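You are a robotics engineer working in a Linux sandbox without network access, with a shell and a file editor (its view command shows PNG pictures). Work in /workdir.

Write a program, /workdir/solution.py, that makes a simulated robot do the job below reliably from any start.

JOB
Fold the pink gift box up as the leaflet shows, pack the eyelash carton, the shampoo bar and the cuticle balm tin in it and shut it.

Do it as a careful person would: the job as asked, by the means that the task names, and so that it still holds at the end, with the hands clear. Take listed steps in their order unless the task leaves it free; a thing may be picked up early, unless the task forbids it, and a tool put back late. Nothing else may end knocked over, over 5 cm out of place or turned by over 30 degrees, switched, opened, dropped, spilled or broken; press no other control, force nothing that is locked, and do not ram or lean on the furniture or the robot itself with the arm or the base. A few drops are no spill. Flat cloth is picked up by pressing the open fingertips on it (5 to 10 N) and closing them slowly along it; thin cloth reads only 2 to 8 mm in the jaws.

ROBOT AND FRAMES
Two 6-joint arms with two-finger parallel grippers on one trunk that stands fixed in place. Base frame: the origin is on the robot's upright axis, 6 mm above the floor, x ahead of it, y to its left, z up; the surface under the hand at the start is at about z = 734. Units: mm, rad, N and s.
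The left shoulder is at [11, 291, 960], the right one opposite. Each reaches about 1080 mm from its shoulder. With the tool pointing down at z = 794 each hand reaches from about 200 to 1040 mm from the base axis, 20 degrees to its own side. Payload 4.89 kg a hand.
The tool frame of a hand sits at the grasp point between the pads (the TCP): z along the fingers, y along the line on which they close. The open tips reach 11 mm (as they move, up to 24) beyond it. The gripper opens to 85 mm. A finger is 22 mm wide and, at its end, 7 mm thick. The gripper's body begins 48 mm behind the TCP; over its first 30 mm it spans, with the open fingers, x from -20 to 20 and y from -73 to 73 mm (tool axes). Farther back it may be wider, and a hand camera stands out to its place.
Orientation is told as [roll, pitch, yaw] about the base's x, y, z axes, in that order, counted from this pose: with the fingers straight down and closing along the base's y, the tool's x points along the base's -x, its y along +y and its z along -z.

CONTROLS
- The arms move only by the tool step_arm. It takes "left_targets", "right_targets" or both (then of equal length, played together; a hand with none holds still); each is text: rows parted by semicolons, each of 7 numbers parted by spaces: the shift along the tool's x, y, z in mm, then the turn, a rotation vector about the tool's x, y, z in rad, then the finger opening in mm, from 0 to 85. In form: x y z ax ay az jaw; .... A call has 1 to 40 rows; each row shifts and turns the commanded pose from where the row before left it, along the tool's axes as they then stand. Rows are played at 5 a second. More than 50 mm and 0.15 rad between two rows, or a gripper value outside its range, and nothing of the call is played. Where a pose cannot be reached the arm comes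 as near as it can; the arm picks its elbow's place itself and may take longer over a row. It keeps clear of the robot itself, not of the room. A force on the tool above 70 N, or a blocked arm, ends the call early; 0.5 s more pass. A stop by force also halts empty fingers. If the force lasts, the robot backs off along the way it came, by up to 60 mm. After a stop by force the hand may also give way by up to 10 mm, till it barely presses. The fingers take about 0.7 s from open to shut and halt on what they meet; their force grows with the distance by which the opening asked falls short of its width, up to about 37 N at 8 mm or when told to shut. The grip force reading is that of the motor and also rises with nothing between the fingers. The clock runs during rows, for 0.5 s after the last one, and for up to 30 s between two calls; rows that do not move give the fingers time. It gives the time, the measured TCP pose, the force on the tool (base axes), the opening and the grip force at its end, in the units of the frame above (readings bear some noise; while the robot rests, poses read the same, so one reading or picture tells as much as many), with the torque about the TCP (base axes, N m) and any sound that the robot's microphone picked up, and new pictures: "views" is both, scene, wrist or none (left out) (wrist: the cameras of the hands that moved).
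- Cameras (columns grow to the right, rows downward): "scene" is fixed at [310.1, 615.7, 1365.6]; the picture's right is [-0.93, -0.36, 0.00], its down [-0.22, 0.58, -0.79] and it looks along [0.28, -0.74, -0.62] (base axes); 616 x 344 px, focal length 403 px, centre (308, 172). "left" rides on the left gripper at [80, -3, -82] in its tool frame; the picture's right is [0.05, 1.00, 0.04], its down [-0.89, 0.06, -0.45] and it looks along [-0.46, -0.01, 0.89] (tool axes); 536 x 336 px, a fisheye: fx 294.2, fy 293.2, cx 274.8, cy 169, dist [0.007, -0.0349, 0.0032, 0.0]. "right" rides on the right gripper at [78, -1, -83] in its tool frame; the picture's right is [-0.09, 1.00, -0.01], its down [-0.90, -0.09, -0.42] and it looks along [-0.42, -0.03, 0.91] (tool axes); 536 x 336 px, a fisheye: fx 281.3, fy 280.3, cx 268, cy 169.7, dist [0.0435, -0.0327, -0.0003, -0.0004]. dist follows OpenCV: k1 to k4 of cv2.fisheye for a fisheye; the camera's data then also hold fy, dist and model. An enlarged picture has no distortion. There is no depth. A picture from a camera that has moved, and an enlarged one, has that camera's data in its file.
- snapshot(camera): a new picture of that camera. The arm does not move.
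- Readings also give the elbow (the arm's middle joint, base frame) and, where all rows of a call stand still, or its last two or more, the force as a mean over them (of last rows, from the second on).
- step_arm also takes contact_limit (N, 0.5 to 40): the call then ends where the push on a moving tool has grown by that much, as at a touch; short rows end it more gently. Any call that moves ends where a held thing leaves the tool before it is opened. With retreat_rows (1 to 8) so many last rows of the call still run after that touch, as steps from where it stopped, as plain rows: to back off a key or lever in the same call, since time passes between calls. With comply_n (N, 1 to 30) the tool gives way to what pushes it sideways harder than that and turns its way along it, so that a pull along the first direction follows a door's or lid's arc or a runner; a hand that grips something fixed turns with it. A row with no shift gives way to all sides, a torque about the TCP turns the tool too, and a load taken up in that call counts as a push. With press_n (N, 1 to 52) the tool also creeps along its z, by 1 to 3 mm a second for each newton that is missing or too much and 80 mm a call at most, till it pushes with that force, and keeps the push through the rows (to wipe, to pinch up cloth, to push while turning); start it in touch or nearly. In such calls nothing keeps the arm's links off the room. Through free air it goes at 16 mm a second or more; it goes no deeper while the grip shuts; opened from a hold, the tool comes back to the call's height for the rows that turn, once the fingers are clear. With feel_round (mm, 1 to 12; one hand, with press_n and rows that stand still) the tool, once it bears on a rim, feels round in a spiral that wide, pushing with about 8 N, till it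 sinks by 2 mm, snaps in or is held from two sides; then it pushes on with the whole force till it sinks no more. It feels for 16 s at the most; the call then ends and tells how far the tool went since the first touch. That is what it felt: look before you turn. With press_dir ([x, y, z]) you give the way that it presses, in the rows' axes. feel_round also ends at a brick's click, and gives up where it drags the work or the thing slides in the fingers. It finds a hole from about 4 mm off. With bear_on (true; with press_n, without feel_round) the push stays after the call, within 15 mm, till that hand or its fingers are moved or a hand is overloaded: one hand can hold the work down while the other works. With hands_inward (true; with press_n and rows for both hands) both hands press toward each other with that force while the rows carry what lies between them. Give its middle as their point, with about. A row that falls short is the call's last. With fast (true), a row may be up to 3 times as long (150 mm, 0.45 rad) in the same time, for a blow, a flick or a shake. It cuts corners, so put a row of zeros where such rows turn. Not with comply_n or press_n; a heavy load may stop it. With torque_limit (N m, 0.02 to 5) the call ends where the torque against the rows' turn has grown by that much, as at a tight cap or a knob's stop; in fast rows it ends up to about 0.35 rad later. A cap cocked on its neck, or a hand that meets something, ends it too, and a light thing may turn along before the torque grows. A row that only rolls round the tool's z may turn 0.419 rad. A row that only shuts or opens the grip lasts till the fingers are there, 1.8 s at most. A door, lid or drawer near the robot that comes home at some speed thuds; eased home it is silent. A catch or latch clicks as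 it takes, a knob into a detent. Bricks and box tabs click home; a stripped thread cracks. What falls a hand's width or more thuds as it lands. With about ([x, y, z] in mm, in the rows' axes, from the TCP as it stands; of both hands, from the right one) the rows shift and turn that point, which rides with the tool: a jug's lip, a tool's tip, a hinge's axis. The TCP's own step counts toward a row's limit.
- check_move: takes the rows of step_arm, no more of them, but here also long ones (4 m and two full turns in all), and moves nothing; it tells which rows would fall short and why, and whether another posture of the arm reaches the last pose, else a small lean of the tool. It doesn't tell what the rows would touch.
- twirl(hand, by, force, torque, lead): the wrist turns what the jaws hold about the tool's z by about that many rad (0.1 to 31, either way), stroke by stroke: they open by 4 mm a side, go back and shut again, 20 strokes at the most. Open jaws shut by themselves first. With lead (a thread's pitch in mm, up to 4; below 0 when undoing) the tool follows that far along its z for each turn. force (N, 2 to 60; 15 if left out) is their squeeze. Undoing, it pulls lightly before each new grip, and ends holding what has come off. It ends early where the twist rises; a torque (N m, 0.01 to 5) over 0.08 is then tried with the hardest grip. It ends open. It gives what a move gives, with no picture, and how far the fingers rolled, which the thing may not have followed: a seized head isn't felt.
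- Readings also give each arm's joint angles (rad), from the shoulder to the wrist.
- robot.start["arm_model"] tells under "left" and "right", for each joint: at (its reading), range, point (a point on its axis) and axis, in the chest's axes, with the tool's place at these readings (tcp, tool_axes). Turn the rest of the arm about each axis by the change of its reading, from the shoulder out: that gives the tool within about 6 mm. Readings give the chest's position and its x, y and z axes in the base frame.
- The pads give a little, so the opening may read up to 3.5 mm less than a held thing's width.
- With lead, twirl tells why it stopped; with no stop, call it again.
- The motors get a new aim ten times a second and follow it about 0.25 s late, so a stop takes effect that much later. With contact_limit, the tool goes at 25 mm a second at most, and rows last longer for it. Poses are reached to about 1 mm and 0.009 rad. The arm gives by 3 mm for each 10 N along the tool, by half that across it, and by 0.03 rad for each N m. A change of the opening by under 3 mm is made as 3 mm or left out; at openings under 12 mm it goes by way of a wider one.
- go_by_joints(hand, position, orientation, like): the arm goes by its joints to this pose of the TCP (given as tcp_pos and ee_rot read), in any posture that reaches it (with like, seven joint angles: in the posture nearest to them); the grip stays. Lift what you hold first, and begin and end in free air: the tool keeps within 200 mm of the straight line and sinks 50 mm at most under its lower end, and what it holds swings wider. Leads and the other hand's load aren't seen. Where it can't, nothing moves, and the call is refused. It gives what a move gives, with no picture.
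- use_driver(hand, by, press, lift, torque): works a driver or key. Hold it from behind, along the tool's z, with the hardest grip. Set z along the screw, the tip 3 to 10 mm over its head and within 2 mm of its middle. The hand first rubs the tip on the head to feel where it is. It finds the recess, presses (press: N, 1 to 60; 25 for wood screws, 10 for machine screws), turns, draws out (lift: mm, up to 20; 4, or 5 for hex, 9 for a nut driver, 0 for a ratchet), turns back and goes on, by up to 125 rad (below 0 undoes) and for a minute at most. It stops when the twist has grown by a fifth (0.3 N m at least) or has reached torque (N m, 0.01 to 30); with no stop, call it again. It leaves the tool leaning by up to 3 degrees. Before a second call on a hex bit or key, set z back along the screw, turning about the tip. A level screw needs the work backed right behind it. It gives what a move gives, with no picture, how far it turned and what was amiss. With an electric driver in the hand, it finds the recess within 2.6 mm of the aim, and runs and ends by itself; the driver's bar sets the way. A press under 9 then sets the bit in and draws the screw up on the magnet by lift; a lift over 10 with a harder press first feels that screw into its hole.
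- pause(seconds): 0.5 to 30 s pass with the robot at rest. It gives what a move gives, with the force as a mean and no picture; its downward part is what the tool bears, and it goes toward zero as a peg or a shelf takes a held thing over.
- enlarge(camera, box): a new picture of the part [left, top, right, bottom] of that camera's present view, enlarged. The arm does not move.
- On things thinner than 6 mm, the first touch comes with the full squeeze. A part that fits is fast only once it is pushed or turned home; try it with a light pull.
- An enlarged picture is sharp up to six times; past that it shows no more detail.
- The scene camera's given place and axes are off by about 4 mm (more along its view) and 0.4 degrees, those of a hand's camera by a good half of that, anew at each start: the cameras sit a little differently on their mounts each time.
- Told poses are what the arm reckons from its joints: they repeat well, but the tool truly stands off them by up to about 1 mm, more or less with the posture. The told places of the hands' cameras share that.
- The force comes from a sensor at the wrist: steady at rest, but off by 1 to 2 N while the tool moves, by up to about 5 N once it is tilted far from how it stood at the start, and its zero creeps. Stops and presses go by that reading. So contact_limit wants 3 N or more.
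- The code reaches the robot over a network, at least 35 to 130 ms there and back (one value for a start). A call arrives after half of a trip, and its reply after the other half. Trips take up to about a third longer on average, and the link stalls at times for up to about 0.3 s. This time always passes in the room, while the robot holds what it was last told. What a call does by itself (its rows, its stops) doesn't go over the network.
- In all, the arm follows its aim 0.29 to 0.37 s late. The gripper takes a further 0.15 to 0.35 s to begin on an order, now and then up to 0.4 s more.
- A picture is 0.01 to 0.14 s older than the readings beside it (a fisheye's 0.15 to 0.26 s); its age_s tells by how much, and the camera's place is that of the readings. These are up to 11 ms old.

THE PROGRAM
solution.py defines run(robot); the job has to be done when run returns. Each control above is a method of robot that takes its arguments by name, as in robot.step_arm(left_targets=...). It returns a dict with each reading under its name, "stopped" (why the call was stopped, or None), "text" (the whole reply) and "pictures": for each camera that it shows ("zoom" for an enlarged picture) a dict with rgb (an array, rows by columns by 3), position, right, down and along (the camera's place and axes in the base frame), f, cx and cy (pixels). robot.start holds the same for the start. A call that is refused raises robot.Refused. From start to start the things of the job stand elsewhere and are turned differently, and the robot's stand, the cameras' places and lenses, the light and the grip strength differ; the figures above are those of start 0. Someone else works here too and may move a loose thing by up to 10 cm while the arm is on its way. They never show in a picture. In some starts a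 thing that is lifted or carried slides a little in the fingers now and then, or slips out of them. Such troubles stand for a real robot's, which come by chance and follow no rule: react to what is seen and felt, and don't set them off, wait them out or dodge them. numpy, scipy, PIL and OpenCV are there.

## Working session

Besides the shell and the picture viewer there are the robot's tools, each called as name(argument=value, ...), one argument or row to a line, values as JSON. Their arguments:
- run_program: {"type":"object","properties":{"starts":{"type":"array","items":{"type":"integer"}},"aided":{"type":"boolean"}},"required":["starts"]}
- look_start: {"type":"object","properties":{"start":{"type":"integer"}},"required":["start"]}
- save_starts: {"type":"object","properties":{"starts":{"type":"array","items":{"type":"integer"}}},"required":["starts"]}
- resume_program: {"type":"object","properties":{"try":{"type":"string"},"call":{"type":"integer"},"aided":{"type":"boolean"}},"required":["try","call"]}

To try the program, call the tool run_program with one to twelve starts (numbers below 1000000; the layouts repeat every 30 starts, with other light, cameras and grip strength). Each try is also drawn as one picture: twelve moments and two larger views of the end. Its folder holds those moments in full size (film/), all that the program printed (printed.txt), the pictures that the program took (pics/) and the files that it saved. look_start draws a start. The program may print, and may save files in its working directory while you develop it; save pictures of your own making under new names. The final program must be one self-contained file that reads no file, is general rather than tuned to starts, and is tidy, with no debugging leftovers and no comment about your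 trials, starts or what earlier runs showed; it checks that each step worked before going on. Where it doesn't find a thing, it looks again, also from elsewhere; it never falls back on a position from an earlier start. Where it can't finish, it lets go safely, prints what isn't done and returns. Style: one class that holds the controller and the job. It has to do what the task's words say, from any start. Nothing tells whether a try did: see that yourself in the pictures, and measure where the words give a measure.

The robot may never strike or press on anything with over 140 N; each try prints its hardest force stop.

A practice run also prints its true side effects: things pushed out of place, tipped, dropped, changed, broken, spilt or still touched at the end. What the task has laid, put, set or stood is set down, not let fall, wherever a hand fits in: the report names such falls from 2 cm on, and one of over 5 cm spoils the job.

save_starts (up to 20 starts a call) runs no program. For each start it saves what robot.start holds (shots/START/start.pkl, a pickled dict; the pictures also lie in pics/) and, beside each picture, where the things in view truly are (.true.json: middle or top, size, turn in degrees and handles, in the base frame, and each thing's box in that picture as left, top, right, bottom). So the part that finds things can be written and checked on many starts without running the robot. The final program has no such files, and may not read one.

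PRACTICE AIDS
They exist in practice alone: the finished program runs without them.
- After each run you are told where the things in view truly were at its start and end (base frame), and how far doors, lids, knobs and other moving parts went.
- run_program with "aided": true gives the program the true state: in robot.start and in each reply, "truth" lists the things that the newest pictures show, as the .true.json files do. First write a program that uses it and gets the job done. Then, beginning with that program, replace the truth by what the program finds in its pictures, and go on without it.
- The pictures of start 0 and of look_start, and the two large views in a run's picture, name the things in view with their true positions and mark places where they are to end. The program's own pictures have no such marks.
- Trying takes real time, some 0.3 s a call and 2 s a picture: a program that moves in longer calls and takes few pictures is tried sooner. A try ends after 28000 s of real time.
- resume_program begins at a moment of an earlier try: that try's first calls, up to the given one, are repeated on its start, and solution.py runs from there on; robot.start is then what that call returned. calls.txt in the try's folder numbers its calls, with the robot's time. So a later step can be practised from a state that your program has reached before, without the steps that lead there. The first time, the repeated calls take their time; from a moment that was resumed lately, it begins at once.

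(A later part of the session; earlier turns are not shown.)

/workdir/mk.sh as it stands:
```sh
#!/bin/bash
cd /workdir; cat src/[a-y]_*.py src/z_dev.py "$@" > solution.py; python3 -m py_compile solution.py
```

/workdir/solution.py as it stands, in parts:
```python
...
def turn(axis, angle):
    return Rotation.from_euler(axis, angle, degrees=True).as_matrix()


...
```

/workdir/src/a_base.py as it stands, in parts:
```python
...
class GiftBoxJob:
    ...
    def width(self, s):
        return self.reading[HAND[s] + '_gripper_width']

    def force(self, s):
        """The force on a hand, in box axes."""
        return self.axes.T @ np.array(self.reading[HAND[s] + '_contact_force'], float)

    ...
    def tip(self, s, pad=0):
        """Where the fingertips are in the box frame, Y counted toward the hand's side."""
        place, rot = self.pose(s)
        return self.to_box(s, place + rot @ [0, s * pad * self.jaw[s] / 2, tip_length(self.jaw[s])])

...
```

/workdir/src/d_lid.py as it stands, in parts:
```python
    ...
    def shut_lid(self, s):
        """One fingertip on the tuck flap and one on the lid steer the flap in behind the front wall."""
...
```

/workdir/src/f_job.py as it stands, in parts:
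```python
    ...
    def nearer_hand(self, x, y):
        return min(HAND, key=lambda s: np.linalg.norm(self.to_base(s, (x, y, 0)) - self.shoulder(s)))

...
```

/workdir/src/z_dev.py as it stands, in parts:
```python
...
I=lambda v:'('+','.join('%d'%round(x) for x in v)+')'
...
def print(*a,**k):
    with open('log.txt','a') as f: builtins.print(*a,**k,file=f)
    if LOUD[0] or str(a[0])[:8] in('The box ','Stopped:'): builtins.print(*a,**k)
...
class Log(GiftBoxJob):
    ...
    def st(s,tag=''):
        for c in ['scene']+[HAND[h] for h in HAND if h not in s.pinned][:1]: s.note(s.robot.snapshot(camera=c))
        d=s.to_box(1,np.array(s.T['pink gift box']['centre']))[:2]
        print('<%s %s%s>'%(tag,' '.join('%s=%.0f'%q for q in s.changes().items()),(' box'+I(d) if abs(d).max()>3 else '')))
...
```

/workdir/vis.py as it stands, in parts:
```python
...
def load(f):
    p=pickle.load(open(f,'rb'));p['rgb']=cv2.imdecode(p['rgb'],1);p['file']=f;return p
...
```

```bash
cd /workdir && cat src/d_lid.py src/e_pack.py src/f_job.py
```

```text
    # ---- the lid ----

    def fold_wing(self, s):
        """Twists a lid wing forward between loose fingers, then squeezes it against the lid."""
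        def pose(point, swing, out, jaw, pad=0):
            frame = turn('y', -lean)
            a, b, c = Rotation.from_matrix(frame @ turn('z', swing - 90) @ turn('y', -out)).as_euler('XYZ', True)
            return self.at(s, LID_CREASE + frame @ point, -a, -b, c, jaw, pad)

        def fork(a, jaw=12, away=0):
            out = np.interp(a, [0, 90], [22, 35])
            radius = 19 + away * sin(out)
            return pose((-radius * sin(a), 82 + radius * cos(a), 50 + away * cos(out)), a, out, jaw)

        def front(x, y, jaw, z=56):
            return pose((x, y, z), 0, np.interp(y, [70, 130], [44, 28]), jaw, -1)

        for lean in range(3, 25, 3):
            if self.posture(s, *front(-15, 55, 17)[:2])[0] > 14:
                break
        self.go(s, self.at(s, (0, 180, 180), 20, 10, -90, 70), fork(0, 70, 60), fork(0, 70), fork(0))
        self.go(s, *map(fork, range(10, 131, 10)))
        self.wait(3)
        self.go(s, *map(fork, range(120, 69, -10)), fork(65, 40), fork(65, 40, 65))
        self.go(s, front(-10, 135, 40, 105), front(0, 130, 40))
        self.go(s, front(-18, 118, 50), front(-35, 99, 58), step=8)
        self.go(s, front(-36, 80, 47), front(-30, 65, 35), front(-21, 57, 25), front(-15, 55, 17), step=4)
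        self.wait(6)
        self.go(s, front(-21, 57, 25), front(-30, 65, 35), front(-36, 80, 47), front(-38, 125, 50), step=6)
        self.go(s, self.at(s, (-10, 175, 130), 25, 10, -90, 50))

    @staticmethod
    def lid_point(lean, bend, along, off=0):
        """A point (X, 0, Z) at a distance past the tuck's crease (before it: on the lid) and off the card."""
        angle = lean + bend * (along > 0)
        return np.array([55 - 104.6 * sin(lean) - along * sin(angle) + off * cos(angle), 0,
                         60.4 + 104.6 * cos(lean) + along * cos(angle) + off * sin(angle)])

    def crease_tuck(self, s):
        """Takes the tuck flap loosely between the pads, bends it forward and the lid back."""
        def fork(lean, bend, along=6, jaw=12):
            return self.at(s, self.lid_point(lean, bend, along), 0, lean + bend, -90, jaw)

        self.go(s, self.at(s, (0, 170, 200), 10, 5, -90, 70), self.at(s, (45, 130, 195), 5, 0, -90, 70),
                fork(5, 0, 25, 70))
        self.go(s, fork(0, 0, 12), fork(0, 0))
        self.go(s, *(fork(-55 * k, 105 * k) for k in np.linspace(0, 1, 16)), step=10)
        self.wait(5)
        self.go(s, *(fork(-55 * k, 105 * k) for k in np.linspace(1, 0.55, 8)), fork(-30, 58, 6, 50), step=10)
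        self.go(s, fork(-30, 58, 75, 50), self.at(s, (0, 100, 220), 10, 20, -90, 50))

    def shut_lid(self, s):
        """One fingertip on the tuck flap and one on the lid steer the flap in behind the front wall."""
        def push(lean, bend=62, up=0):
            jaw = np.interp(lean, [-10, 20], [0, 52])
            return self.at(s, self.lid_point(lean, bend, 33, 1.4) + [0, 0, up], 0, 10, -90, jaw, -1)

        def both(lean, bend):
            front = self.lid_point(lean, bend, 33, 1.4)
            x, _, z = self.lid_point(lean, bend, -45, 2.4) - front
            return self.at(s, front, 0, np.degrees(np.arctan2(z, x)), -90, 52, -1)

        self.go(s, push(10, up=45), push(-42, up=48), push(-45))
        self.go(s, *map(push, range(-40, 21, 5)), step=12)
        self.go(s, *map(push, range(22, 51, 2)))
        self.go(s, *(push(50 + k / 2, 60 + 6 * k) for k in range(1, 9)), step=2)
        self.go(s, *(both(lean, 110) for lean in range(56, 69, 2)), both(70, 105), step=3)
        self.go(s, *(self.at(s, (0.42 * back - 57, 0, 63), 0, back, -90, 52, -1) for back in range(20, -3, -2)))
        self.go(s, self.shifted(s, (0, 0, 30)), self.at(s, (-35, 0, 90), 0, 0, -90))
        self.go(s, self.at(s, (-35, 0, 57), 0, 0, -90), step=3)
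        self.wait(6)
        self.go(s, self.at(s, (-35, 0, 120), 0, 0, -90), step=10)

    # ---- packing ----

    def gripping(self, s, point, heading, width, jaw):
        """The pose that has a thing of this width at the fingertips, the wrist leaning to its camera."""
        place, rot, _ = self.reachable(s, point, turn('z', heading) @ turn('y', -15) @ DOWN, width)
        return place, rot, float(np.clip(jaw, 0, 85))

    def grips(self, s):
        return self.reading[HAND[s] + '_finger_force'] > 3 and self.width(s) > 30

    def pick(self, s, item):
        """Takes an item across its width; tells whether it is in the fingers.

        Fingers that stick between the item and its neighbour open a little to make room.
        """
        width, apart = item['width'], item['width'] + item['room']

        def pose(z, jaw):
            point = np.array([item['x'], item['y'], self.known['z'] + z])
            return self.gripping(s, point, self.grip_heading(s, item), width, jaw)

        self.go(s, pose(60, 85))
        last_look = [self.picture(s)]
        if not is_seen(fit(item, last_look, dict.fromkeys(ITEM_SPREAD, 1), (10, 5)), last_look):
            return False
        self.go(s, pose(50, apart), pose(35, apart), step=8)
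        for highest in (13.5, 18):
            self.go(s, pose(-3, apart), step=3, contact_limit=4)
            foot = self.tip(s)[2]
            if foot < highest:
                break
            self.go(s, pose(foot + 2, apart), pose(foot + 2, width + 26))
            self.go(s, pose(foot + 2, apart))
        else:
            self.go(s, pose(60, apart))
            return False
        self.go(s, pose(foot + 4, apart))
        for more in (0, 3):
            self.go(s, pose(foot + 4, width - item['squeeze'] - more))
            if self.grips(s):
                break
        self.go(s, pose(40, self.jaw[s]), step=10)
        return self.grips(s)

    def overhang(self, s, item):
        """How far the held item's middle is seen to lie beyond the fingertips, along its length."""
        pictures = [self.picture(s)]
        place, rot = self.pose(s)
        foot, along = place + rot[:, 2] * tip_length(self.width(s)) - [0, 0, 7], unit(rot[:, 0] * [-1, -1, 0])
        trials = [fit(self.item_at({**item, 'heading': bearing(*along[:2])}, foot + offset * along), pictures,
                      {'x': 4, 'y': 4, 'z': 1, 'heading': 2, 'length': 2, 'width': 2}, (12, 6, 3))
                  for offset in sorted(range(-30, 31, 6), key=abs)]
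        found = max(trials, key=lambda trial: agreement(trial, pictures)[0] + 4 * (trial is trials[0]))
        return (place_of(found) - foot) @ along

    def slope(self, s):
        """The direction of the fingers in the box frame."""
        return self.to_box(s, self.origin + self.aim[s][1][:, 2])

    def let_go(self, s):
        self.go(s, self.shifted(s, (0, 0, 0), min(self.width(s) + 6, 85)))
        self.go(s, self.shifted(s, -30 * self.slope(s)), step=10)

    def set_down(self, s):
        """Lowers what the hand holds onto whatever is under it."""
        if self.grips(s):
            self.go(s, self.shifted(s, (0, 0, -self.tip(s)[2])), step=4, contact_limit=5)
            self.let_go(s)

    def put(self, s, item, y, spin, support):
        """Carries the held item past the rim at (0, y) and sets it down; tells whether that worked.

        An item that catches on the rim is taken back to where it lay.
        """
        width, jaw, heading = self.width(s), self.jaw[s], self.known['yaw'] + s * spin

        def pose(*point, overhang=0):
            return self.gripping(s, self.to_base(s, point) - turn('z', heading) @ [overhang, 0, 0], heading, width, jaw)

        self.stopped_at = self.pose(s)[0]
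        low = [self.shifted(s, (0, 0, 0)), self.shifted(s, (0, max(0, 210 - self.tip(s)[1]), 0)), pose(-10, 210, 40)]
        self.go(s, *low[1:], step=25)
        overhang = np.clip(self.overhang(s, item), -28, 28)
        high = [pose(-10, 180, 80), pose(-20, 130, 80), pose(-20, y, 80), pose(0, y, 72, overhang=overhang)]
        self.go(s, *high, step=25)
        if not self.grips(s):
            self.hints.append(self.stopped_at)
            self.go(s, *high[::-1])
            return False
        slope = self.slope(s)
        foot = np.array([0, y, 60]) + slope * (support + 6 - 60) / slope[2]
        self.go(s, pose(*foot - [0, 0, 5], overhang=overhang), step=4, contact_limit=5)
        if self.tip(s)[2] > 55:
            self.go(s, *(low + high)[::-1], step=25)
            self.set_down(s)
            return False
        self.let_go(s)
        self.go(s, *(self.shifted(s, shift) for shift in OUT_OF_THE_BOX))
        return True

    def seen_in_box(self, s, item, support):
        """Looks down into the box; gives the item as it lies there, or None."""
        middle = self.to_base(s, (0, 0, support))
        pictures = [self.look_at(s, middle, self.known['yaw'] - s * azimuth, slant, 330)
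                    for azimuth, slant in ((25, 20), (70, 15))]
        found, likeness = spot(self.item_at(item, middle), pictures, 60)
        return found if likeness > item['likeness_in_box'] else None

    def pack(self, s, kind, y, spin, support):
        """Brings one of the goods into the box. One that was lost on the way is sought on the table first."""
        carried = None
        for _ in range(5):
            self.keep_hold()
            self.stand_aside(s)
            item = self.find_item(s, kind)
            if item and not self.pick(s, item):
                continue
            carried = item or carried
            if item and not self.put(s, item, y, spin, support):
                continue
            packed = carried and self.seen_in_box(s, carried, support)
            if packed:
                self.inspect(s)
                return packed
        raise RuntimeError(f"the {kind['name']} did not get into the box")

    def push_aside(self, s, bar):
        """Slides the shampoo bar toward the side wall, where open fingers could not set it."""
        def pose(y, z, shift=(0, 0, 0)):
            return self.at(s, np.add((x, y, z), shift), 0, 10)

        for _ in range(3):
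            x, y, _ = np.clip(self.to_box(s, place_of(bar)), (-20, 5, 0), 20)
            way_out = [pose(-8, 36, shift) for shift in [(0, 0, 0), *OUT_OF_THE_BOX]]
            self.go(s, *way_out[::-1])
            self.go(s, pose(y - 48, 36), pose(y - 48, 9), step=12)
            self.go(s, pose(0, 9), step=6)
            self.go(s, pose(-8, 9), *way_out)
            bar = self.seen_in_box(s, bar, CARD) or bar
            if self.to_box(s, place_of(bar))[1] > 25:
                return
        raise RuntimeError('the shampoo bar left no room for the tin')

    # ---- the job ----

    def nearer_hand(self, x, y):
        return min(HAND, key=lambda s: np.linalg.norm(self.to_base(s, (x, y, 0)) - self.shoulder(s)))

    def swap(self, s, hold, *where):
        """Hand s takes over the holding of the box."""
        self.holding = s, hold, where
        self.keep_hold()

    def keep_hold(self):
        """Takes hold anew if the box is not held, and sees with the other hand that it has stayed in place."""
        s, hold, where = self.holding
        for _ in range(4):
            if s not in self.pinned:
                self.stand_aside(s)
                self.stand_aside(-s)
                hold(s, *where)
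                self.inspect(-s)
        if s not in self.pinned:
            raise RuntimeError('the box could not be held down')

    def fold(self, s, move, expected, least):
        """Makes a move till the panels that it folds are seen to stand at `least` degrees, all told."""
        for _ in range(3):
            self.keep_hold()
            move(s)
            self.inspect(s, expected)
            if sum(self.known[panel] for panel, angle in expected.items() if angle > 0) >= least:
                return
        raise RuntimeError('the card did not stay folded')

    def fold_end_walls(self):
        s = self.nearer_hand(210, 130)
        if np.linalg.norm(self.to_base(-s, (-190, 170, 200)) - self.shoulder(s)) < 300:
            s = -s
        self.swap(-s, self.hold_floor, -35, 60, 30, 35, -15)
        self.fold(s, self.raise_back_wall, {BACK: 82, 'lid': 10, ('ear', 1, 1): -12, ('ear', -1, 1): -12}, 78)
        self.slide_clear()
        s = self.nearer_hand(-150, 0)
        self.pinned.clear()
        self.swap(-s, self.hold_by_back_wall)
        self.fold(s, self.lift_front_wall, {FRONT: 20}, 10)
        self.fold(s, self.crease_front_wall, {FRONT: 87, ('ear', 1, -1): -18, ('ear', -1, -1): -18}, 75)

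    def fold_ears(self):
        first = self.nearer_hand(-150, 0)
        for s in (first, -first):
            self.swap(-s, self.hold_floor)
            ears = [('ear', s, 1), ('ear', s, -1)]
            for _ in range(3):
                self.keep_hold()
                for _, _, end in ears:
                    self.fold_ear(s, end)
                self.known.update(dict.fromkeys(ears, EAR_BENT_BACK))
                self.inspect(s, *({ear: 88} for ear in ears))
                ears = [ear for ear in ears if self.known[ear] < 65]
                if not ears:
                    break
            else:
                raise RuntimeError('an ear did not stay folded')

    def close_side(self, s):
        """Rolls a creased side wall in till it stands by itself and both its tabs have clicked home."""
        square = dict.fromkeys([('outer', s), ('top', s), ('inner', s)], 90)
        self.clicks = 0
        for _ in range(3):
            self.keep_hold()
            self.lock_side(s)
            self.inspect(s, square)
            if self.known['outer', s] < 75:
                self.clicks = 0
                self.nudge_walls(s)
                continue
            self.seat_side(s)
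            if self.clicks >= 2:
                break
        if self.known['outer', s] < 75:
            raise RuntimeError('a side wall did not lock')
        self.known.update({**square, ('ear', s, 1): 90, ('ear', s, -1): 90})

    def fold_side_walls(self):
        first = self.nearer_hand(210, 130)
        for s in (first, -first):
            self.swap(-s, self.hold_floor)
            if s == first:
                self.nudge_walls(s)
            self.fold(s, self.raise_side, {('outer', s): 44, ('inner', s): 15}, 42)
            self.fold(s, self.crease_side, {('outer', s): 45, ('top', s): 52, ('inner', s): 27}, 90)
            self.close_side(s)

    def fold_lid_flaps(self):
        last = self.nearer_hand(210, 130)
        self.pinned.clear()
        for s in (-last, last):
            self.swap(-s, self.hold_rim)
            self.fold(s, self.fold_wing, {('wing', s): 93}, 82)
        s = self.nearer_hand(80, 0)
        self.swap(-s, self.hold_rim)
        self.fold(s, self.crease_tuck, {'lid': -26, 'tuck': 55}, 40)

    def pack_goods(self):
        self.swap(1, self.hold_rim)
        self.push_aside(-1, self.pack(-1, BAR, 15, 0, CARD))
        self.pack(-1, TIN, -25, -38, CARD)
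        self.pack(-1, CARTON, 0, -90, CARD + BAR['height'])

    def shut_box(self):
        s = self.nearer_hand(80, 0)
        self.swap(-s, self.hold_rim)
        self.fold(s, self.shut_lid, {'lid': 90, 'tuck': 90}, 165)
        self.stand_aside(-s)

    def run(self):
        steps = {'finding the box': self.find_blank,
                 'folding up the back and front walls': self.fold_end_walls,
                 'folding the ears in': self.fold_ears,
                 'locking the side walls': self.fold_side_walls,
                 "folding the lid's wings and tuck flap": self.fold_lid_flaps,
                 'packing the goods': self.pack_goods,
                 'shutting the box': self.shut_box}
        for number, step in enumerate(steps.values()):
            try:
                step()
            except (RuntimeError, self.robot.Refused) as reason:
                print(f'Stopped: {reason}. Not done: {"; ".join(list(steps)[number:])}.')
                break
        else:
            print('The box is folded, packed and shut.')
        for s in sorted(HAND, key=lambda hand: hand in self.pinned):
            self.set_down(s)
            self.stand_aside(s)
```

```bash
cd /workdir && cat src/z_dev.py; cat t_full.py; cat res.sh; sed -n 465,535p runs/056_start10062/calls.txt | cut -c1-260
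```

```text
import pickle
np.set_printoptions(suppress=True,precision=1,linewidth=220)
I=lambda v:'('+','.join('%d'%round(x) for x in v)+')'
KEY={'fw':('wall',-1),'bw':('wall',1),'l':'lid','tf':'tuck'}
for _c,_s in(('l',1),('r',-1)):
    KEY.update({_c+'fe':('ear',_s,-1),_c+'be':('ear',_s,1),_c+'ow':('outer',_s),_c+'wt':('top',_s),_c+'iw':('inner',_s),_c+'lw':('wing',_s)})
AB={v:k for k,v in KEY.items()}
_spot=spot
import builtins
LOUD=[False];LAST=[0];HEADS=set()
def print(*a,**k):
    with open('log.txt','a') as f: builtins.print(*a,**k,file=f)
    if LOUD[0] or str(a[0])[:8] in('The box ','Stopped:'): builtins.print(*a,**k)
def spot(item,pictures,span):
    r=LAST[0]=_spot(item,pictures,span);print('spot%d=%.2f'%(span,r[1]),end=' ');return r
class Log(GiftBoxJob):
    """prints truth beside the estimates and saves the pictures; changes nothing"""
    trace=False
    def __init__(s,robot):
        s.T={};s.n=0;s.fresh=set();s.old={};s.tag='blank';super().__init__(robot);s.n=-1;s.note(robot.start)
    def note(s,r):
        s.n+=1
        if r.get('truth'): s.fresh=set()
        for t in r.get('truth') or []:
            n=t['name'].replace('pink gift box ','')
            if 'now' in t: n=''.join(w[0] for w in n.split())
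            s.T[n]=t;s.fresh.add(n)
        if s.n and 'left_tcp_pos' in r:
            odd=[re.sub(r'the readings.*|the commanded.*','',l)[:130] for l in r['text'].split('\n') if (':' not in l[:28] or 'heard' in l) and 'allow a turn' not in l and 'picture' not in l and 'as much as was asked' not in l and l.strip()]
            for l in r['text'].split('\n'):
                hd=re.sub(r'[-\d.]+','',l)[:16]
                if hd not in HEADS: HEADS.add(hd);open('heads.txt','a').write('%d %s\n'%(s.n,l[:200]))
            if odd: print('\n  ![%d]'%s.n,re.sub(r'out of reach, approached.*?: row \d+ |the arm would |the readings.*|the commanded.*',r'',' + '.join(odd)),s.where())
        return super().note(r)
    def where(s):
        import sys
        f=sys._getframe(2)
        while f.f_code.co_name in('play','go','wait','note'): f=f.f_back
        return '@%s+%d'%(f.f_code.co_name,f.f_lineno-f.f_code.co_firstlineno)
    def picture(s,h):
        p=super().picture(h)
        pickle.dump(dict(p,smooth=None,rgb=cv2.imencode('.png',p['rgb'])[1],truth=dict(s.T),fresh=s.fresh,known={k:v for k,v in s.known.items() if not callable(v)},tag=s.tag),open('v%03d.pkl'%s.n,'wb'))
        return p
    def changes(s):
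        new={n:t['now'] for n,t in sorted(s.T.items()) if 'now' in t and abs(t['now']-s.old.get(n,0))>2.5};s.old.update(new)
        return new
    def st(s,tag=''):
        for c in ['scene']+[HAND[h] for h in HAND if h not in s.pinned][:1]: s.note(s.robot.snapshot(camera=c))
        d=s.to_box(1,np.array(s.T['pink gift box']['centre']))[:2]
        print('<%s %s%s>'%(tag,' '.join('%s=%.0f'%q for q in s.changes().items()),(' box'+I(d) if abs(d).max()>3 else '')))
    def side(s,h,tag=''):
        s.note(s.robot.snapshot(camera='scene'));s.note(s.robot.snapshot(camera=HAND[h]));c=HAND[h][0]
        print('%s w%.1f f%.0f F%s'%(tag,s.width(h),s.reading[HAND[h]+'_finger_force'],I(s.force(h))),*('%.1f%s'%(s.T[c+n]['now'],'?'*(c+n not in s.fresh)) for n in('ow','wt','iw')))
    def go(s,h,*a,**k):
        r=super().go(h,*a,**k)
        if s.trace: s.st('%d tip%s F%s w%.0f'%(s.n,I(s.tip(h)),I(s.force(h)),s.width(h)))
        return r
    def report(s,keys=()):
        ch=s.changes();b=s.T.get('pink gift box');k=s.known
        e=[k['x']-b['centre'][0],k['y']-b['centre'][1],wrapped(k['yaw']-b['yaw']-90)] if b else [0]
        names=[AB[a] for a in keys if s.known[a]>0 or a=='lid']
        print('[%d]'%s.n,('ERR'+I(e)+' ')*(np.abs(e).max()>2).item()+' '.join(['%s=%.0f/%.0f'%(n,k[KEY[n]],s.T.get(n,{}).get('now',np.nan)) for n in names]+['%s/%.0f'%q for q in ch.items() if q[0] not in names]),end='\n' if keys else ' ')
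        pickle.dump({a:{k:v for k,v in getattr(s,a).items() if not callable(v)} for a in('known','aim','jaw','pinned','way_out')}|{'hints':s.hints},open('k%03d.pkl'%s.n,'wb'))
    def find_blank(s):
        super().find_blank();s.report();print('z %.1f'%(s.known['z']+1.4-s.T['pink gift box']['centre'][2]) if s.T else '')
    def inspect(s,h,*steps):
        s.tag={k:v for st in steps for k,v in st.items()};super().inspect(h,*steps);s.report(s.tag)
    def look_at_box(s,h,az=(0,50)):
        if az!=(0,50): print('RELOOK',end=' ')
        return super().look_at_box(h,az)
    def lock_side(s,h):
        super().lock_side(h);print('' if s.clicks==2 else 'NOLOCK ',end='')
    def find_item(s,h,kind):
        s.tag=kind['name'];print('\n'+s.tag[:7],end=' ');it=super().find_item(h,kind);t=s.T.get(s.tag)
        if not it: print('NOTFOUND',end=' ')
        elif t: print('[%d] err'%s.n,np.array([it['x']-t['centre'][0],it['y']-t['centre'][1],wrapped(it['heading']-t['yaw'],180)*(not it['round']),it['width']-t['size'][1]]),end=' ')
        return it
    def pick(s,h,item):
        r=super().pick(h,item);print('pick %s w%.1f f%.1f'%(r or 'FAILED',s.width(h)-item['width'],s.reading[HAND[h]+'_finger_force']),end=' ');return r
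    def overhang(s,h,item):
        s.tag='held '+item['name'];o=super().overhang(h,item);t=s.T.get(item['name']);p,R=s.pose(h);tip=p+R[:,2]*tip_length(s.width(h))
        pickle.dump((p,R,s.width(h),{k:v for k,v in item.items() if not callable(v)}),open('h%03d.pkl'%s.n,'wb'))
        print('over%.0f'%o,t and '/%.0f,z%.0f'%((t['centre']-tip)@unit(R[:,0]*[-1,-1,0]),t['foot_top_z'][0]-tip[2]),end=' ');return o
    def put(s,*a):
        r=super().put(*a);print('' if r else 'PUTFAILED ',end='');return r
    def seen_in_box(s,h,item,support):
        s.tag='in '+item['name'];r=super().seen_in_box(h,item,support);t=s.T.get(item['name'])
        print('in' if r else 'NOTIN',I(s.to_box(1,place_of(LAST[0][0]))[:2]),t and (I(s.to_box(1,np.array(t['centre']))),int(wrapped(t['yaw']-s.known['yaw'],180)),t['tilt']),end=' ');return r
    def resume(s,blob):
        LOUD[0]=True
        for a,v in pickle.loads(blob).items():
            if a=='hints': s.hints=v
            else: getattr(s,a).update(v)
        s.note(s.robot.snapshot(camera='scene'));s.changes()
def run(robot):
    Log(robot).run()
#!/bin/bash
# res.sh try call : builds solution.py from t.py (def go(d)) with the state saved at that call
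cd /workdir; python3 - "$1" "$2" <<'P'
import sys
open('/tmp/res.py','w').write(open('t.py').read()+'\ndef run(robot):\n    d=D(robot);d.resume(%r);main(d)\n'%open('runs/%s/k%03d.pkl'%(sys.argv[1],int(sys.argv[2])),'rb').read())
P
./mk.sh /tmp/res.py
465 898.0 s pause
466 898.2 s enlarge
467 900.3 s step_arm
468 901.5 s pause
469 901.6 s enlarge
470 904.4 s step_arm
471 907.8 s step_arm
472 911.5 s step_arm
473 916.0 s step_arm
474 920.0 s step_arm
475 923.1 s step_arm
476 924.9 s step_arm
477 927.9 s step_arm
478 934.5 s pause
479 936.6 s step_arm
480 938.8 s step_arm
481 939.9 s pause
482 940.0 s enlarge
483 942.2 s step_arm
484 943.3 s pause
485 943.4 s enlarge
486 946.7 s step_arm
487 948.8 s step_arm
488 951.4 s step_arm
489 952.9 s step_arm
490 953.9 s step_arm
491 954.8 s step_arm
492 956.5 s step_arm
493 957.6 s pause
494 957.8 s enlarge
495 959.9 s step_arm
496 961.0 s pause
497 961.1 s enlarge
498 964.2 s step_arm
499 967.5 s step_arm
500 971.3 s step_arm
501 975.8 s step_arm
502 979.8 s step_arm
503 983.0 s step_arm
504 985.1 s step_arm
505 988.0 s step_arm
506 994.6 s pause
507 996.8 s step_arm
508 999.1 s step_arm
509 1000.2 s pause
510 1000.3 s enlarge
511 1002.4 s step_arm
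512 1003.6 s pause
513 1003.7 s enlarge
514 1007.1 s step_arm
515 1010.5 s step_arm
516 1014.3 s step_arm
517 1018.8 s step_arm
518 1022.8 s step_arm
519 1025.9 s step_arm
520 1027.7 s step_arm
521 1030.6 s step_arm
522 1037.2 s pause
523 1039.4 s step_arm
524 1041.5 s step_arm
525 1042.7 s pause
526 1042.8 s enlarge
527 1044.9 s step_arm
528 1046.0 s pause
529 1046.1 s enlarge
530 1048.8 s step_arm
531 1051.8 s step_arm
```

View /workdir/runs/056_start10062/film.png

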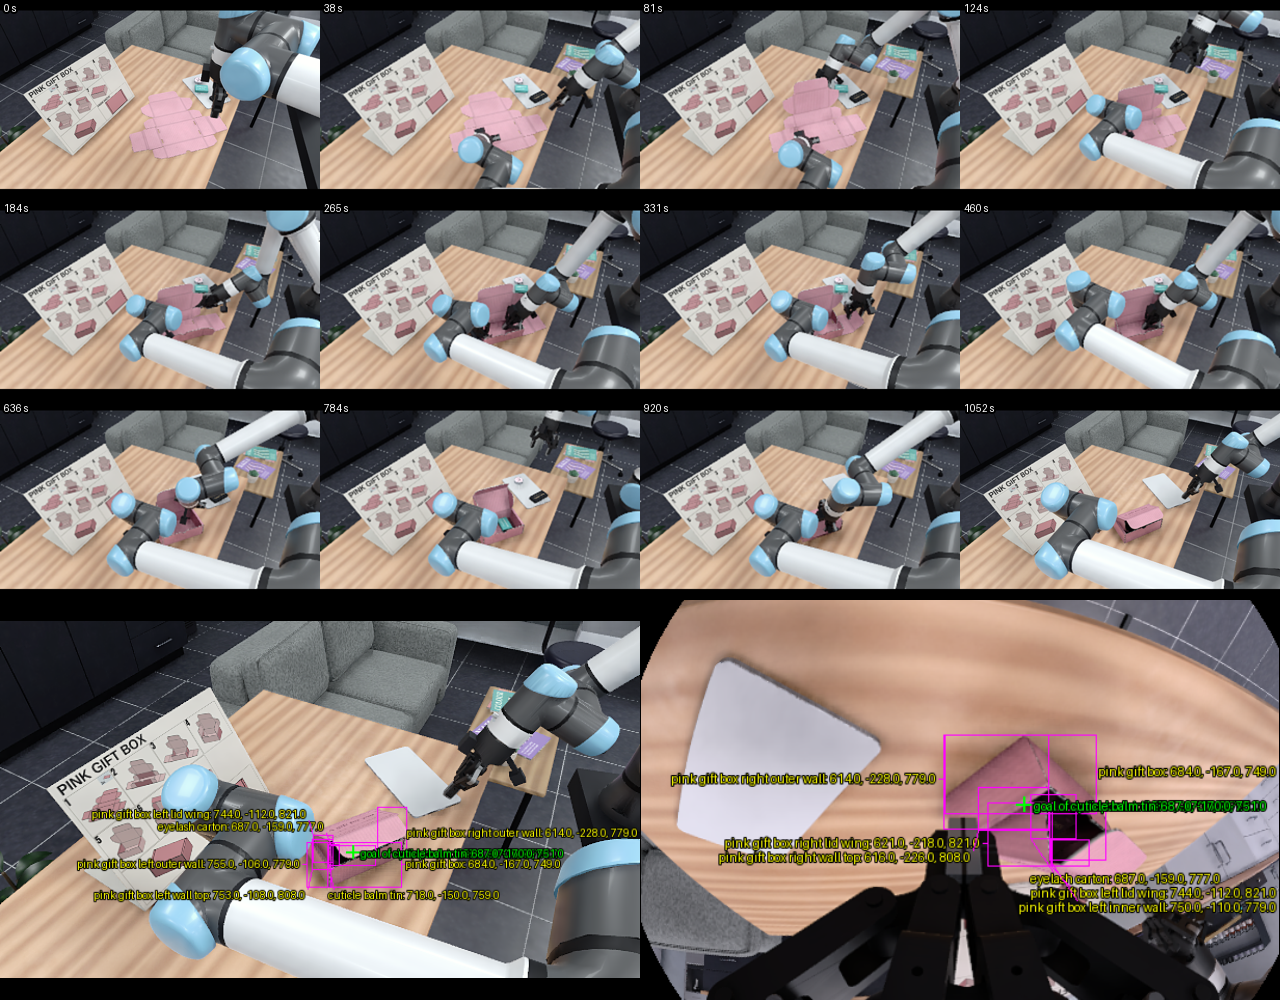

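```bash
cd /workdir && cat vis.py; cat > t.py <<'E'
class D(Log):
    def play(s,h,rows,**k):
        if not s.fine: return super().play(h,rows,**k)
        for i in range(0,len(rows),3):
            r=super().play(h,rows[i:i+3],**k)
            s.st('%d tip%s F%s H%s w%.0f'%(s.n,I(s.tip(h,-1)),I(s.force(h)),I(s.force(-h)),s.width(h)))
            if r['stopped']: break
        return r
    fine=False
def main(self):
    self.holding=1,self.hold_rim,()
    print(self.nearer_hand(80,0),self.tip(1),self.force(1),{n:round(t['now'],1) for n,t in self.T.items() if 'now' in t})
    self.fine=True
    self.shut_lid(-1)
E
./res.sh 056_start10062 469
```

```text
import glob,pickle,cv2,numpy as np
def load(f):
    p=pickle.load(open(f,'rb'));p['rgb']=cv2.imdecode(p['rgb'],1);p['file']=f;return p
def run(r): return [load(f) for f in sorted(glob.glob(f'/workdir/runs/{r}/v*.pkl'))]
def show(ims,cols,size=None,out='/workdir/pics/m.png'):
    ims=[np.dstack([i]*3) if i.ndim==2 else i for i in ims];ims=[np.clip(i,0,255).astype(np.uint8) for i in ims]
    if size: ims=[cv2.resize(i,(size,size*i.shape[0]//i.shape[1]),interpolation=cv2.INTER_AREA) for i in ims]
    while len(ims)%cols: ims.append(ims[0]*0)
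    cv2.imwrite(out,np.vstack([np.hstack(ims[i:i+cols]) for i in range(0,len(ims),cols)])[...,::-1])
import solution as S
np.set_printoptions(suppress=True,precision=1,linewidth=200)
def prep(p): p['smooth']=cv2.GaussianBlur(p['rgb'].astype(np.float32),(0,0),1.0);return p
def true(p,z=None):
    T=p['truth'];b=T['pink gift box'];k=dict.fromkeys(S.PANELS,0.0);k.update(x=b['centre'][0],y=b['centre'][1],yaw=b['yaw']+90,z=p['known']['z'])
    k.update({S.KEY[n]:t['now'] for n,t in T.items() if n in S.KEY});return k
BOX=dict(outline=S.box_outline,contrast=S.pink_edges)
def known(r,n): return {**pickle.load(open(f'/workdir/runs/{r}/k{n:03d}.pkl','rb'))['known'],**BOX}
def pics(r,a,b): return [prep(load(f)) for f in sorted(glob.glob(f'/workdir/runs/{r}/v*.pkl')) if a<=int(f[-7:-4])<=b]
def draw(st,p,sc=2):
    im=cv2.resize(p['rgb'],None,fx=sc,fy=sc,interpolation=cv2.INTER_CUBIC)
    P,_,_,sh=st['outline'](st,S.camera(st,p)[0],True);px=(S.project(st,p,P)+.5)*sc-.5;n=set(S.find_edges(st,p,2)[0])
    for i in np.flatnonzero(sh): cv2.circle(im,tuple(int(v*16) for v in np.clip(px[i],-99,9999)),36,(0,255,0) if i in n else (0,0,255),-1,cv2.LINE_AA,4)
    return im
def item(p,kind):
    t=p['truth'][kind['name']];return {**p['known'],**kind,'x':t['centre'][0],'y':t['centre'][1],'z':t['foot_top_z'][0],'heading':t['yaw'],**dict(zip(('length','width','height'),t['size'])),'outline':S.item_outline,'contrast':S.item_edges}
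RUNS=('042_start2','042_start5','038_start12','038_start14','037_start15','037_start19','042_start13','042_start15')
```

resume_program(
  try="056_start10062",
  call=469,
  aided=true,
)

```text
start 10062: the program ran to its end; ended at 970 s after 119 calls; force stops 0; side effects: gift box flap is still touched; picture: runs/057_start10062/film.png
truly, at the start (base frame, mm): pink gift box middle [670.0, -140.0, 749.0], turned -150.0 degrees; eyelash carton middle [510.0, -405.0, 762.0], turned 48.0 degrees; pink gift box inside top [672.0, -144.0, 751.0], turned -150.0 degrees; shampoo bar middle [603.0, -445.0, 764.0], turned -171.0 degrees; cuticle balm tin middle [625.0, -511.0, 762.0], turned 41.0 degrees; pink gift box front wall middle [628.0, -69.0, 749.0], turned to 0.0 degrees (shut 90.0, open 0.0); gift goods board middle [582.0, -458.0, 751.0], turned 39.0 degrees; pink gift box right front ear middle [530.0, -127.0, 749.0], turned to -0.0 degrees (shut 90.0, open 0.0); pink gift box left front ear middle [727.0, -12.0, 749.0], turned to -0.0 degrees (shut 90.0, open 0.0); pink gift box right outer wall middle [563.0, -202.0, 749.0], turned to -0.0 degrees (shut 90.0, open 0.0); pink gift box right wall top middle [535.0, -219.0, 749.0], turned to 0.0 degrees (shut 90.0, open 0.0); pink gift box left outer wall middle [776.0, -79.0, 749.0], turned to -0.0 degrees (shut 90.0, open 0.0); pink gift box right inner wall middle [507.0, -235.0, 749.0], turned to 0.0 degrees (shut 90.0, open 0.0); pink gift box left wall top middle [804.0, -62.0, 749.0], turned to 0.0 degrees (shut 90.0, open 0.0); pink gift box back wall middle [712.0, -213.0, 749.0], turned to -0.0 degrees (shut 90.0, open 0.0); pink gift box right back ear middle [613.0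, -269.0, 749.0], turned to 0.0 degrees (shut 90.0, open 0.0)
truly, at the end (base frame, mm): pink gift box middle [678.0, -160.0, 749.0], turned -145.0 degrees; eyelash carton middle [680.0, -150.0, 777.0], turned 35.0 degrees; pink gift box inside top [680.0, -163.0, 751.0], turned -145.0 degrees; shampoo bar middle [649.0, -189.0, 760.0], turned 124.0 degrees; cuticle balm tin middle [712.0, -145.0, 759.0], turned 33.0 degrees; pink gift box tuck flap middle [644.0, -112.0, 863.0], turned to 45.6 degrees (shut 90.0, open 0.0); pink gift box left wall top middle [752.0, -107.0, 808.0], turned to 93.0 degrees (shut 90.0, open 0.0); pink gift box left lid wing middle [743.0, -110.0, 821.0], turned to 91.1 degrees (shut 90.0, open 0.0); pink gift box left front ear middle [734.0, -83.0, 777.0], turned to 89.5 degrees (shut 90.0, open 0.0); pink gift box left outer wall middle [754.0, -106.0, 779.0], turned to 89.6 degrees (shut 90.0, open 0.0); pink gift box left inner wall middle [748.0, -110.0, 779.0], turned to 86.3 degrees (shut 90.0, open 0.0); pink gift box left back ear middle [769.0, -132.0, 777.0], turned to 89.5 degrees (shut 90.0, open 0.0); pink gift box lid middle [684.0, -168.0, 838.0], turned to 53.9 degrees (shut 90.0, open 0.0); pink gift box front wall middle [647.0, -116.0, 778.0], turned to 90.8 degrees (shut 90.0, open 0.0); pink gift box right lid wing middle [610.0, -204.0, 821.0], turned to 91.7 degrees (shut 90.0, open 0.0); pink gift box right wall top middle [604.0, -212.0, 808.0], turned to 92.5 degrees (shut 90.0, open 0.0)
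truly, parts that move: pink gift box front wall turns from 90 (shut) to 0 (open) degrees: 0 at the start, 0 to 147 on the way, 90.8 at the end; pink gift box right front ear turns from 90 (shut) to 0 (open) degrees: -0 at the start, -27.9 to 150.9 on the way, 89.5 at the end; pink gift box left front ear turns from 90 (shut) to 0 (open) degrees: -0 at the start, -27.9 to 152.6 on the way, 89.5 at the end; pink gift box right outer wall turns from 90 (shut) to 0 (open) degrees: -0 at the start, -0 to 90.6 on the way, 89.5 at the end; pink gift box right wall top turns from 90 (shut) to 0 (open) degrees: 0 at the start, -0.2 to 93.9 on the way, 92.5 at the end; pink gift box left outer wall turns from 90 (shut) to 0 (open) degrees: -0 at the start, -0 to 90.4 on the way, 89.6 at the end; pink gift box right inner wall turns from 90 (shut) to 0 (open) degrees: 0 at the start, 0 to 108.2 on the way, 86.8 at the end; pink gift box left wall top turns from 90 (shut) to 0 (open) degrees: 0 at the start, -0.9 to 95.5 on the way, 93 at the end
-1 [-13.8 105.8  46.1] [-1.7  0.5  0.5] {'lwt': 93.0, 'low': 89.5, 'lfe': 89.5, 'liw': 86.3, 'lbe': 89.5, 'llw': 91.1, 'fw': 89.6, 'bw': 89.5, 'l': -26.0, 'tf': 56.3, 'rlw': 91.8}
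<2 tip(10,64,239) F(0,0,0) H(-2,1,0) w35 >
<5 tip(54,1,220) F(1,0,0) H(-1,1,1) w0 >
<8 tip(118,0,191) F(0,0,0) H(-1,1,1) w0 >
<11 tip(120,0,166) F(1,0,0) H(-2,1,1) w0 >
<14 tip(91,0,179) F(1,0,0) H(-2,1,1) w0 l=-22>
<17 tip(59,1,185) F(2,-1,0) H(-1,1,1) w0 l=-11>
<20 tip(27,0,182) F(2,0,1) H(-2,1,1) w17 l=-1 tf=62 box(-5,1)>
<23 tip(-4,1,170) F(1,0,2) H(-2,1,1) w44 l=12 tf=67 box(-5,1)>
<26 tip(-13,0,165) F(1,-1,2) H(-2,1,1) w52 l=16 tf=70 box(-5,1)>
<29 tip(-24,0,157) F(1,1,2) H(-2,1,1) w52 l=22 box(-5,1)>
<32 tip(-33,0,149) F(1,-1,2) H(-2,1,1) w52 l=28 box(-5,1)>
<35 tip(-42,1,138) F(2,0,2) H(-2,1,1) w52 l=33 rwt=92 tf=74 box(-5,1)>
<38 tip(-50,0,128) F(1,0,2) H(-2,1,1) w52 l=38 box(-5,1)>
<41 tip(-57,0,117) F(2,0,2) H(-2,1,1) w52 l=44 box(-5,1)>
<44 tip(-56,1,113) F(0,1,2) H(-2,1,1) w52 tf=80 box(-5,1)>
<47 tip(-55,0,109) F(-1,-1,2) H(-2,1,1) w52  box(-4,1)>
<50 tip(-53,0,105) F(0,0,2) H(-2,1,1) w52 l=48 tf=84>
<53 tip(-51,0,102) F(1,0,2) H(-2,1,1) w52  box(3,1)>
<56 tip(-47,0,96) F(0,-1,2) H(-2,1,1) w52 l=52 box(9,0)>
<59 tip(-43,0,93) F(-1,-1,2) H(-2,1,1) w52  box(15,1)>
<62 tip(-42,0,92) F(0,0,3) H(-2,1,1) w53  box(17,1)>
<65 tip(-42,1,86) F(0,-1,3) H(-2,1,1) w52 l=59 tf=81 box(18,0)>
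<68 tip(-43,0,81) F(0,-1,2) H(-2,1,1) w52  box(19,0)>
<71 tip(-44,0,76) F(0,-1,2) H(-2,1,1) w52 l=65 tf=77 box(20,1)>
<74 tip(-45,0,70) F(1,-1,2) H(-2,1,1) w52 l=68 box(21,1)>
<77 tip(-46,0,66) F(1,0,2) H(-2,1,1) w52 tf=72 box(22,1)>
<80 tip(-48,1,64) F(1,-1,2) H(-2,1,1) w52 l=72 tf=68 box(22,1)>
<83 tip(-51,1,64) F(1,0,2) H(-2,1,1) w52 l=76 tf=56 box(22,1)>
<86 tip(-53,1,64) F(1,0,3) H(-2,1,0) w52 l=80 box(22,1)>
<89 tip(-56,0,64) F(1,0,2) H(-2,1,1) w52 l=84 box(22,1)>
<92 tip(-57,0,67) F(2,0,8) H(-2,1,1) w53 tf=46 box(22,1)>
<95 tip(-35,1,91) F(1,0,0) H(-1,1,0) w0 l=73 box(13,0)>
<98 tip(-35,0,81) F(0,0,2) H(-1,1,0) w0 l=78 box(13,0)>
<101 tip(-36,0,73) F(0,0,1) H(-1,1,0) w0 l=83 box(13,0)>
<104 tip(-36,0,66) F(-3,0,8) H(-1,1,0) w0 l=86 box(13,0)>
<107 tip(-36,0,65) F(-3,-3,18) H(-1,1,0) w0 tf=34 box(13,0)>
<111 tip(-35,1,85) F(1,0,0) H(-1,1,0) w0 l=76 tf=45 box(13,0)>
<114 tip(-35,1,111) F(1,0,0) H(-1,1,0) w0 l=60 box(13,0)>
<117 tip(-35,1,120) F(0,0,0) H(-1,1,0) w0 l=54 box(13,0)>
```

```bash
cd /workdir && cat poses.py && cat > e20.py <<'E'
import glob,pickle,sys,numpy as np
import solution as S
from vis import load
for r in sorted(glob.glob('runs/05[146]_start*')):
    out=[]
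    for f in sorted(glob.glob(r+'/k*.pkl')):
        k=pickle.load(open(f,'rb'));n=int(f[-7:-4])
        if n<265 or not k['pinned']: continue
        try: T=load(f'{r}/v{n:03d}.pkl')['truth']['pink gift box']
        except Exception: continue
        h=list(k['pinned'])[0];p,R,_=k['pinned'][h];A=S.turn('z',T['yaw']+90)
        tip=A.T@(p+R[:,2]*24-np.array(T['centre'])+[0,0,1.4])*[1,h,1]
        if tip[2]<20: continue
        d=A.T@R[:,2]*[1,h,1]
        out.append('%d:%s%.0f,%.0f'%(n,'LR'[h<0],tip[1],tip[2]))
    print(r[5:],' '.join(out),'lean out %.0f back %.0f'%(np.degrees(np.arctan2(-d[1],-d[2])),np.degrees(np.arctan2(-d[0],-d[2]))))
E
python3 e20.py
```

```text
import sys,glob,pickle,numpy as np
for d in sorted(glob.glob('/workdir/runs/%s*'%sys.argv[1])):
    last=None;out=[]
    for f in sorted(glob.glob(d+'/k*.pkl')):
        k=pickle.load(open(f,'rb'));p=np.array([k['known'][a] for a in('x','y','yaw')])
        if last is None: out.append('(%d,%d,%d)'%tuple(p))
        elif np.abs(p-last).max()>4: out.append('%s%s:(%d,%d,%d)'%(f[-7:-4],''.join('LR'[h<0] for h in k['pinned']),*(p-last)))
        last=p
    print(d.split('/')[-1],*out)
051_start1 275:L97,49 291:L97,49 303:R99,47 319:R99,47 331:R99,47 342:L99,49 383:L99,49 426:L99,49 469:L99,49 480:R99,49 498:R99,49 lean out 20 back -13
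051_start1000 275:L98,50 286:R98,51 302:R98,51 314:R98,51 325:L100,48 372:L100,48 409:L100,48 452:L100,48 463:R98,51 481:R98,51 lean out 20 back -13
051_start107 272:L98,50 283:R98,48 299:R98,48 311:R98,49 322:L99,49 363:L101,49 400:L101,49 443:L101,49 454:R98,49 470:R98,49 lean out 20 back -13
051_start16 265:L98,51 281:L98,51 292:R99,48 308:R99,48 320:R99,48 330:L98,51 371:L98,51 408:L98,51 460:L98,51 471:R99,48 489:R99,48 lean out 20 back -13
051_start2012 272:R96,47 283:L99,47 299:L98,48 311:R98,46 323:R98,46 334:L99,46 375:L98,50 418:L99,50 461:L99,50 473:R99,45 489:R99,45 lean out 20 back -13
051_start228 270:L98,48 286:L98,48 298:R98,44 314:R98,44 326:R98,44 337:L99,49 401:L99,50 438:L99,50 481:L98,50 493:R98,45 511:R100,45 lean out 20 back -13
051_start3005 276:R97,48 287:L98,49 303:L98,49 314:R99,48 326:R99,48 337:L98,48 382:L98,49 438:L98,49 481:L98,49 493:R99,45 511:R99,45 lean out 20 back -13
051_start4002 265:R98,51 281:R100,51 292:L98,47 310:L99,47 322:L98,48 363:L98,49 400:L99,49 443:L99,49 461:L99,49 lean out 20 back -13
051_start5024 274:L97,52 290:L97,52 302:R100,44 318:R99,44 330:R99,44 340:L97,52 399:L97,52 436:L97,52 479:L97,52 491:R100,45 509:R100,45 lean out 20 back -13
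054_start1000 280:L99,49 290:R98,52 306:R98,52 318:R98,52 329:L100,49 375:L100,49 446:L101,49 492:L101,49 502:R97,52 520:R98,52 lean out 20 back -13
054_start5024 275:L97,52 291:L97,52 303:R100,46 319:R100,46 331:R100,46 341:L97,52 387:L97,52 437:L98,52 483:L98,52 495:R100,45 513:R100,45 lean out 20 back -13
054_start6013 286:L102,48 304:L100,48 316:R98,46 332:R98,46 344:R99,46 354:L98,48 400:L98,52 456:L98,52 502:L98,52 514:R99,46 532:R100,46 lean out 20 back -13
054_start7028 282:R99,51 298:R98,51 310:L99,45 326:L98,45 338:L98,45 384:L99,45 434:L100,45 480:L100,45 498:L100,45 lean out 20 back -13
054_start8014 274:L99,51 290:L99,51 301:R99,48 317:R99,47 329:R99,48 339:L98,51 385:L98,51 435:L98,51 490:L98,51 501:R98,48 517:R99,48 lean out 20 back -13
054_start9007 265:L97,49 281:L97,49 292:R99,49 308:R98,49 319:L98,49 331:L99,49 377:L99,49 427:L99,49 482:L99,49 498:L99,49 lean out 20 back -13
056_start1000 275:L100,49 286:R98,50 302:R98,50 314:R98,50 325:L100,49 371:L100,49 421:L101,49 467:L101,49 478:R98,51 496:R98,51 lean out 26 back -13
056_start10005 270:L99,49 281:R98,48 297:R99,48 309:R99,48 320:L99,48 366:L100,48 416:L100,48 462:L101,48 474:R98,46 492:R99,46 lean out 26 back -14
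056_start10034 266:L98,51 282:L98,51 294:R99,45 310:R99,45 322:R99,45 333:L98,51 379:L98,51 429:L99,51 475:L99,51 487:R99,46 503:R98,46 lean out 26 back -13
056_start10052 277:R97,47 288:L99,49 304:L99,49 316:R98,47 328:R98,47 339:L98,49 398:L98,49 448:L98,49 494:L100,49 506:R98,45 522:R98,45 lean out 26 back -13
056_start10062 271:R98,50 287:R99,50 299:L98,46 315:L98,46 327:L98,46 373:L100,46 423:L101,46 469:L105,46 497:L98,45 513:L98,45 529:L99,45 lean out 27 back -11
056_start10083 273:R97,51 284:L98,50 300:L100,50 312:R98,48 324:R98,48 335:L99,49 394:L100,49 444:L101,49 490:L101,49 501:R98,48 519:R98,48 lean out 26 back -14
056_start10119 272:L98,51 283:R99,49 299:R100,49 311:R100,49 322:L99,50 368:L99,50 418:L99,50 487:L100,50 498:R99,49 514:R99,49 lean out 26 back -13
056_start3005 266:R98,48 282:R98,48 293:L98,49 309:L98,49 320:R98,48 332:R98,48 343:L98,49 393:L99,49 449:L100,49 495:L100,49 506:R98,47 524:R98,47 lean out 26 back -13
```

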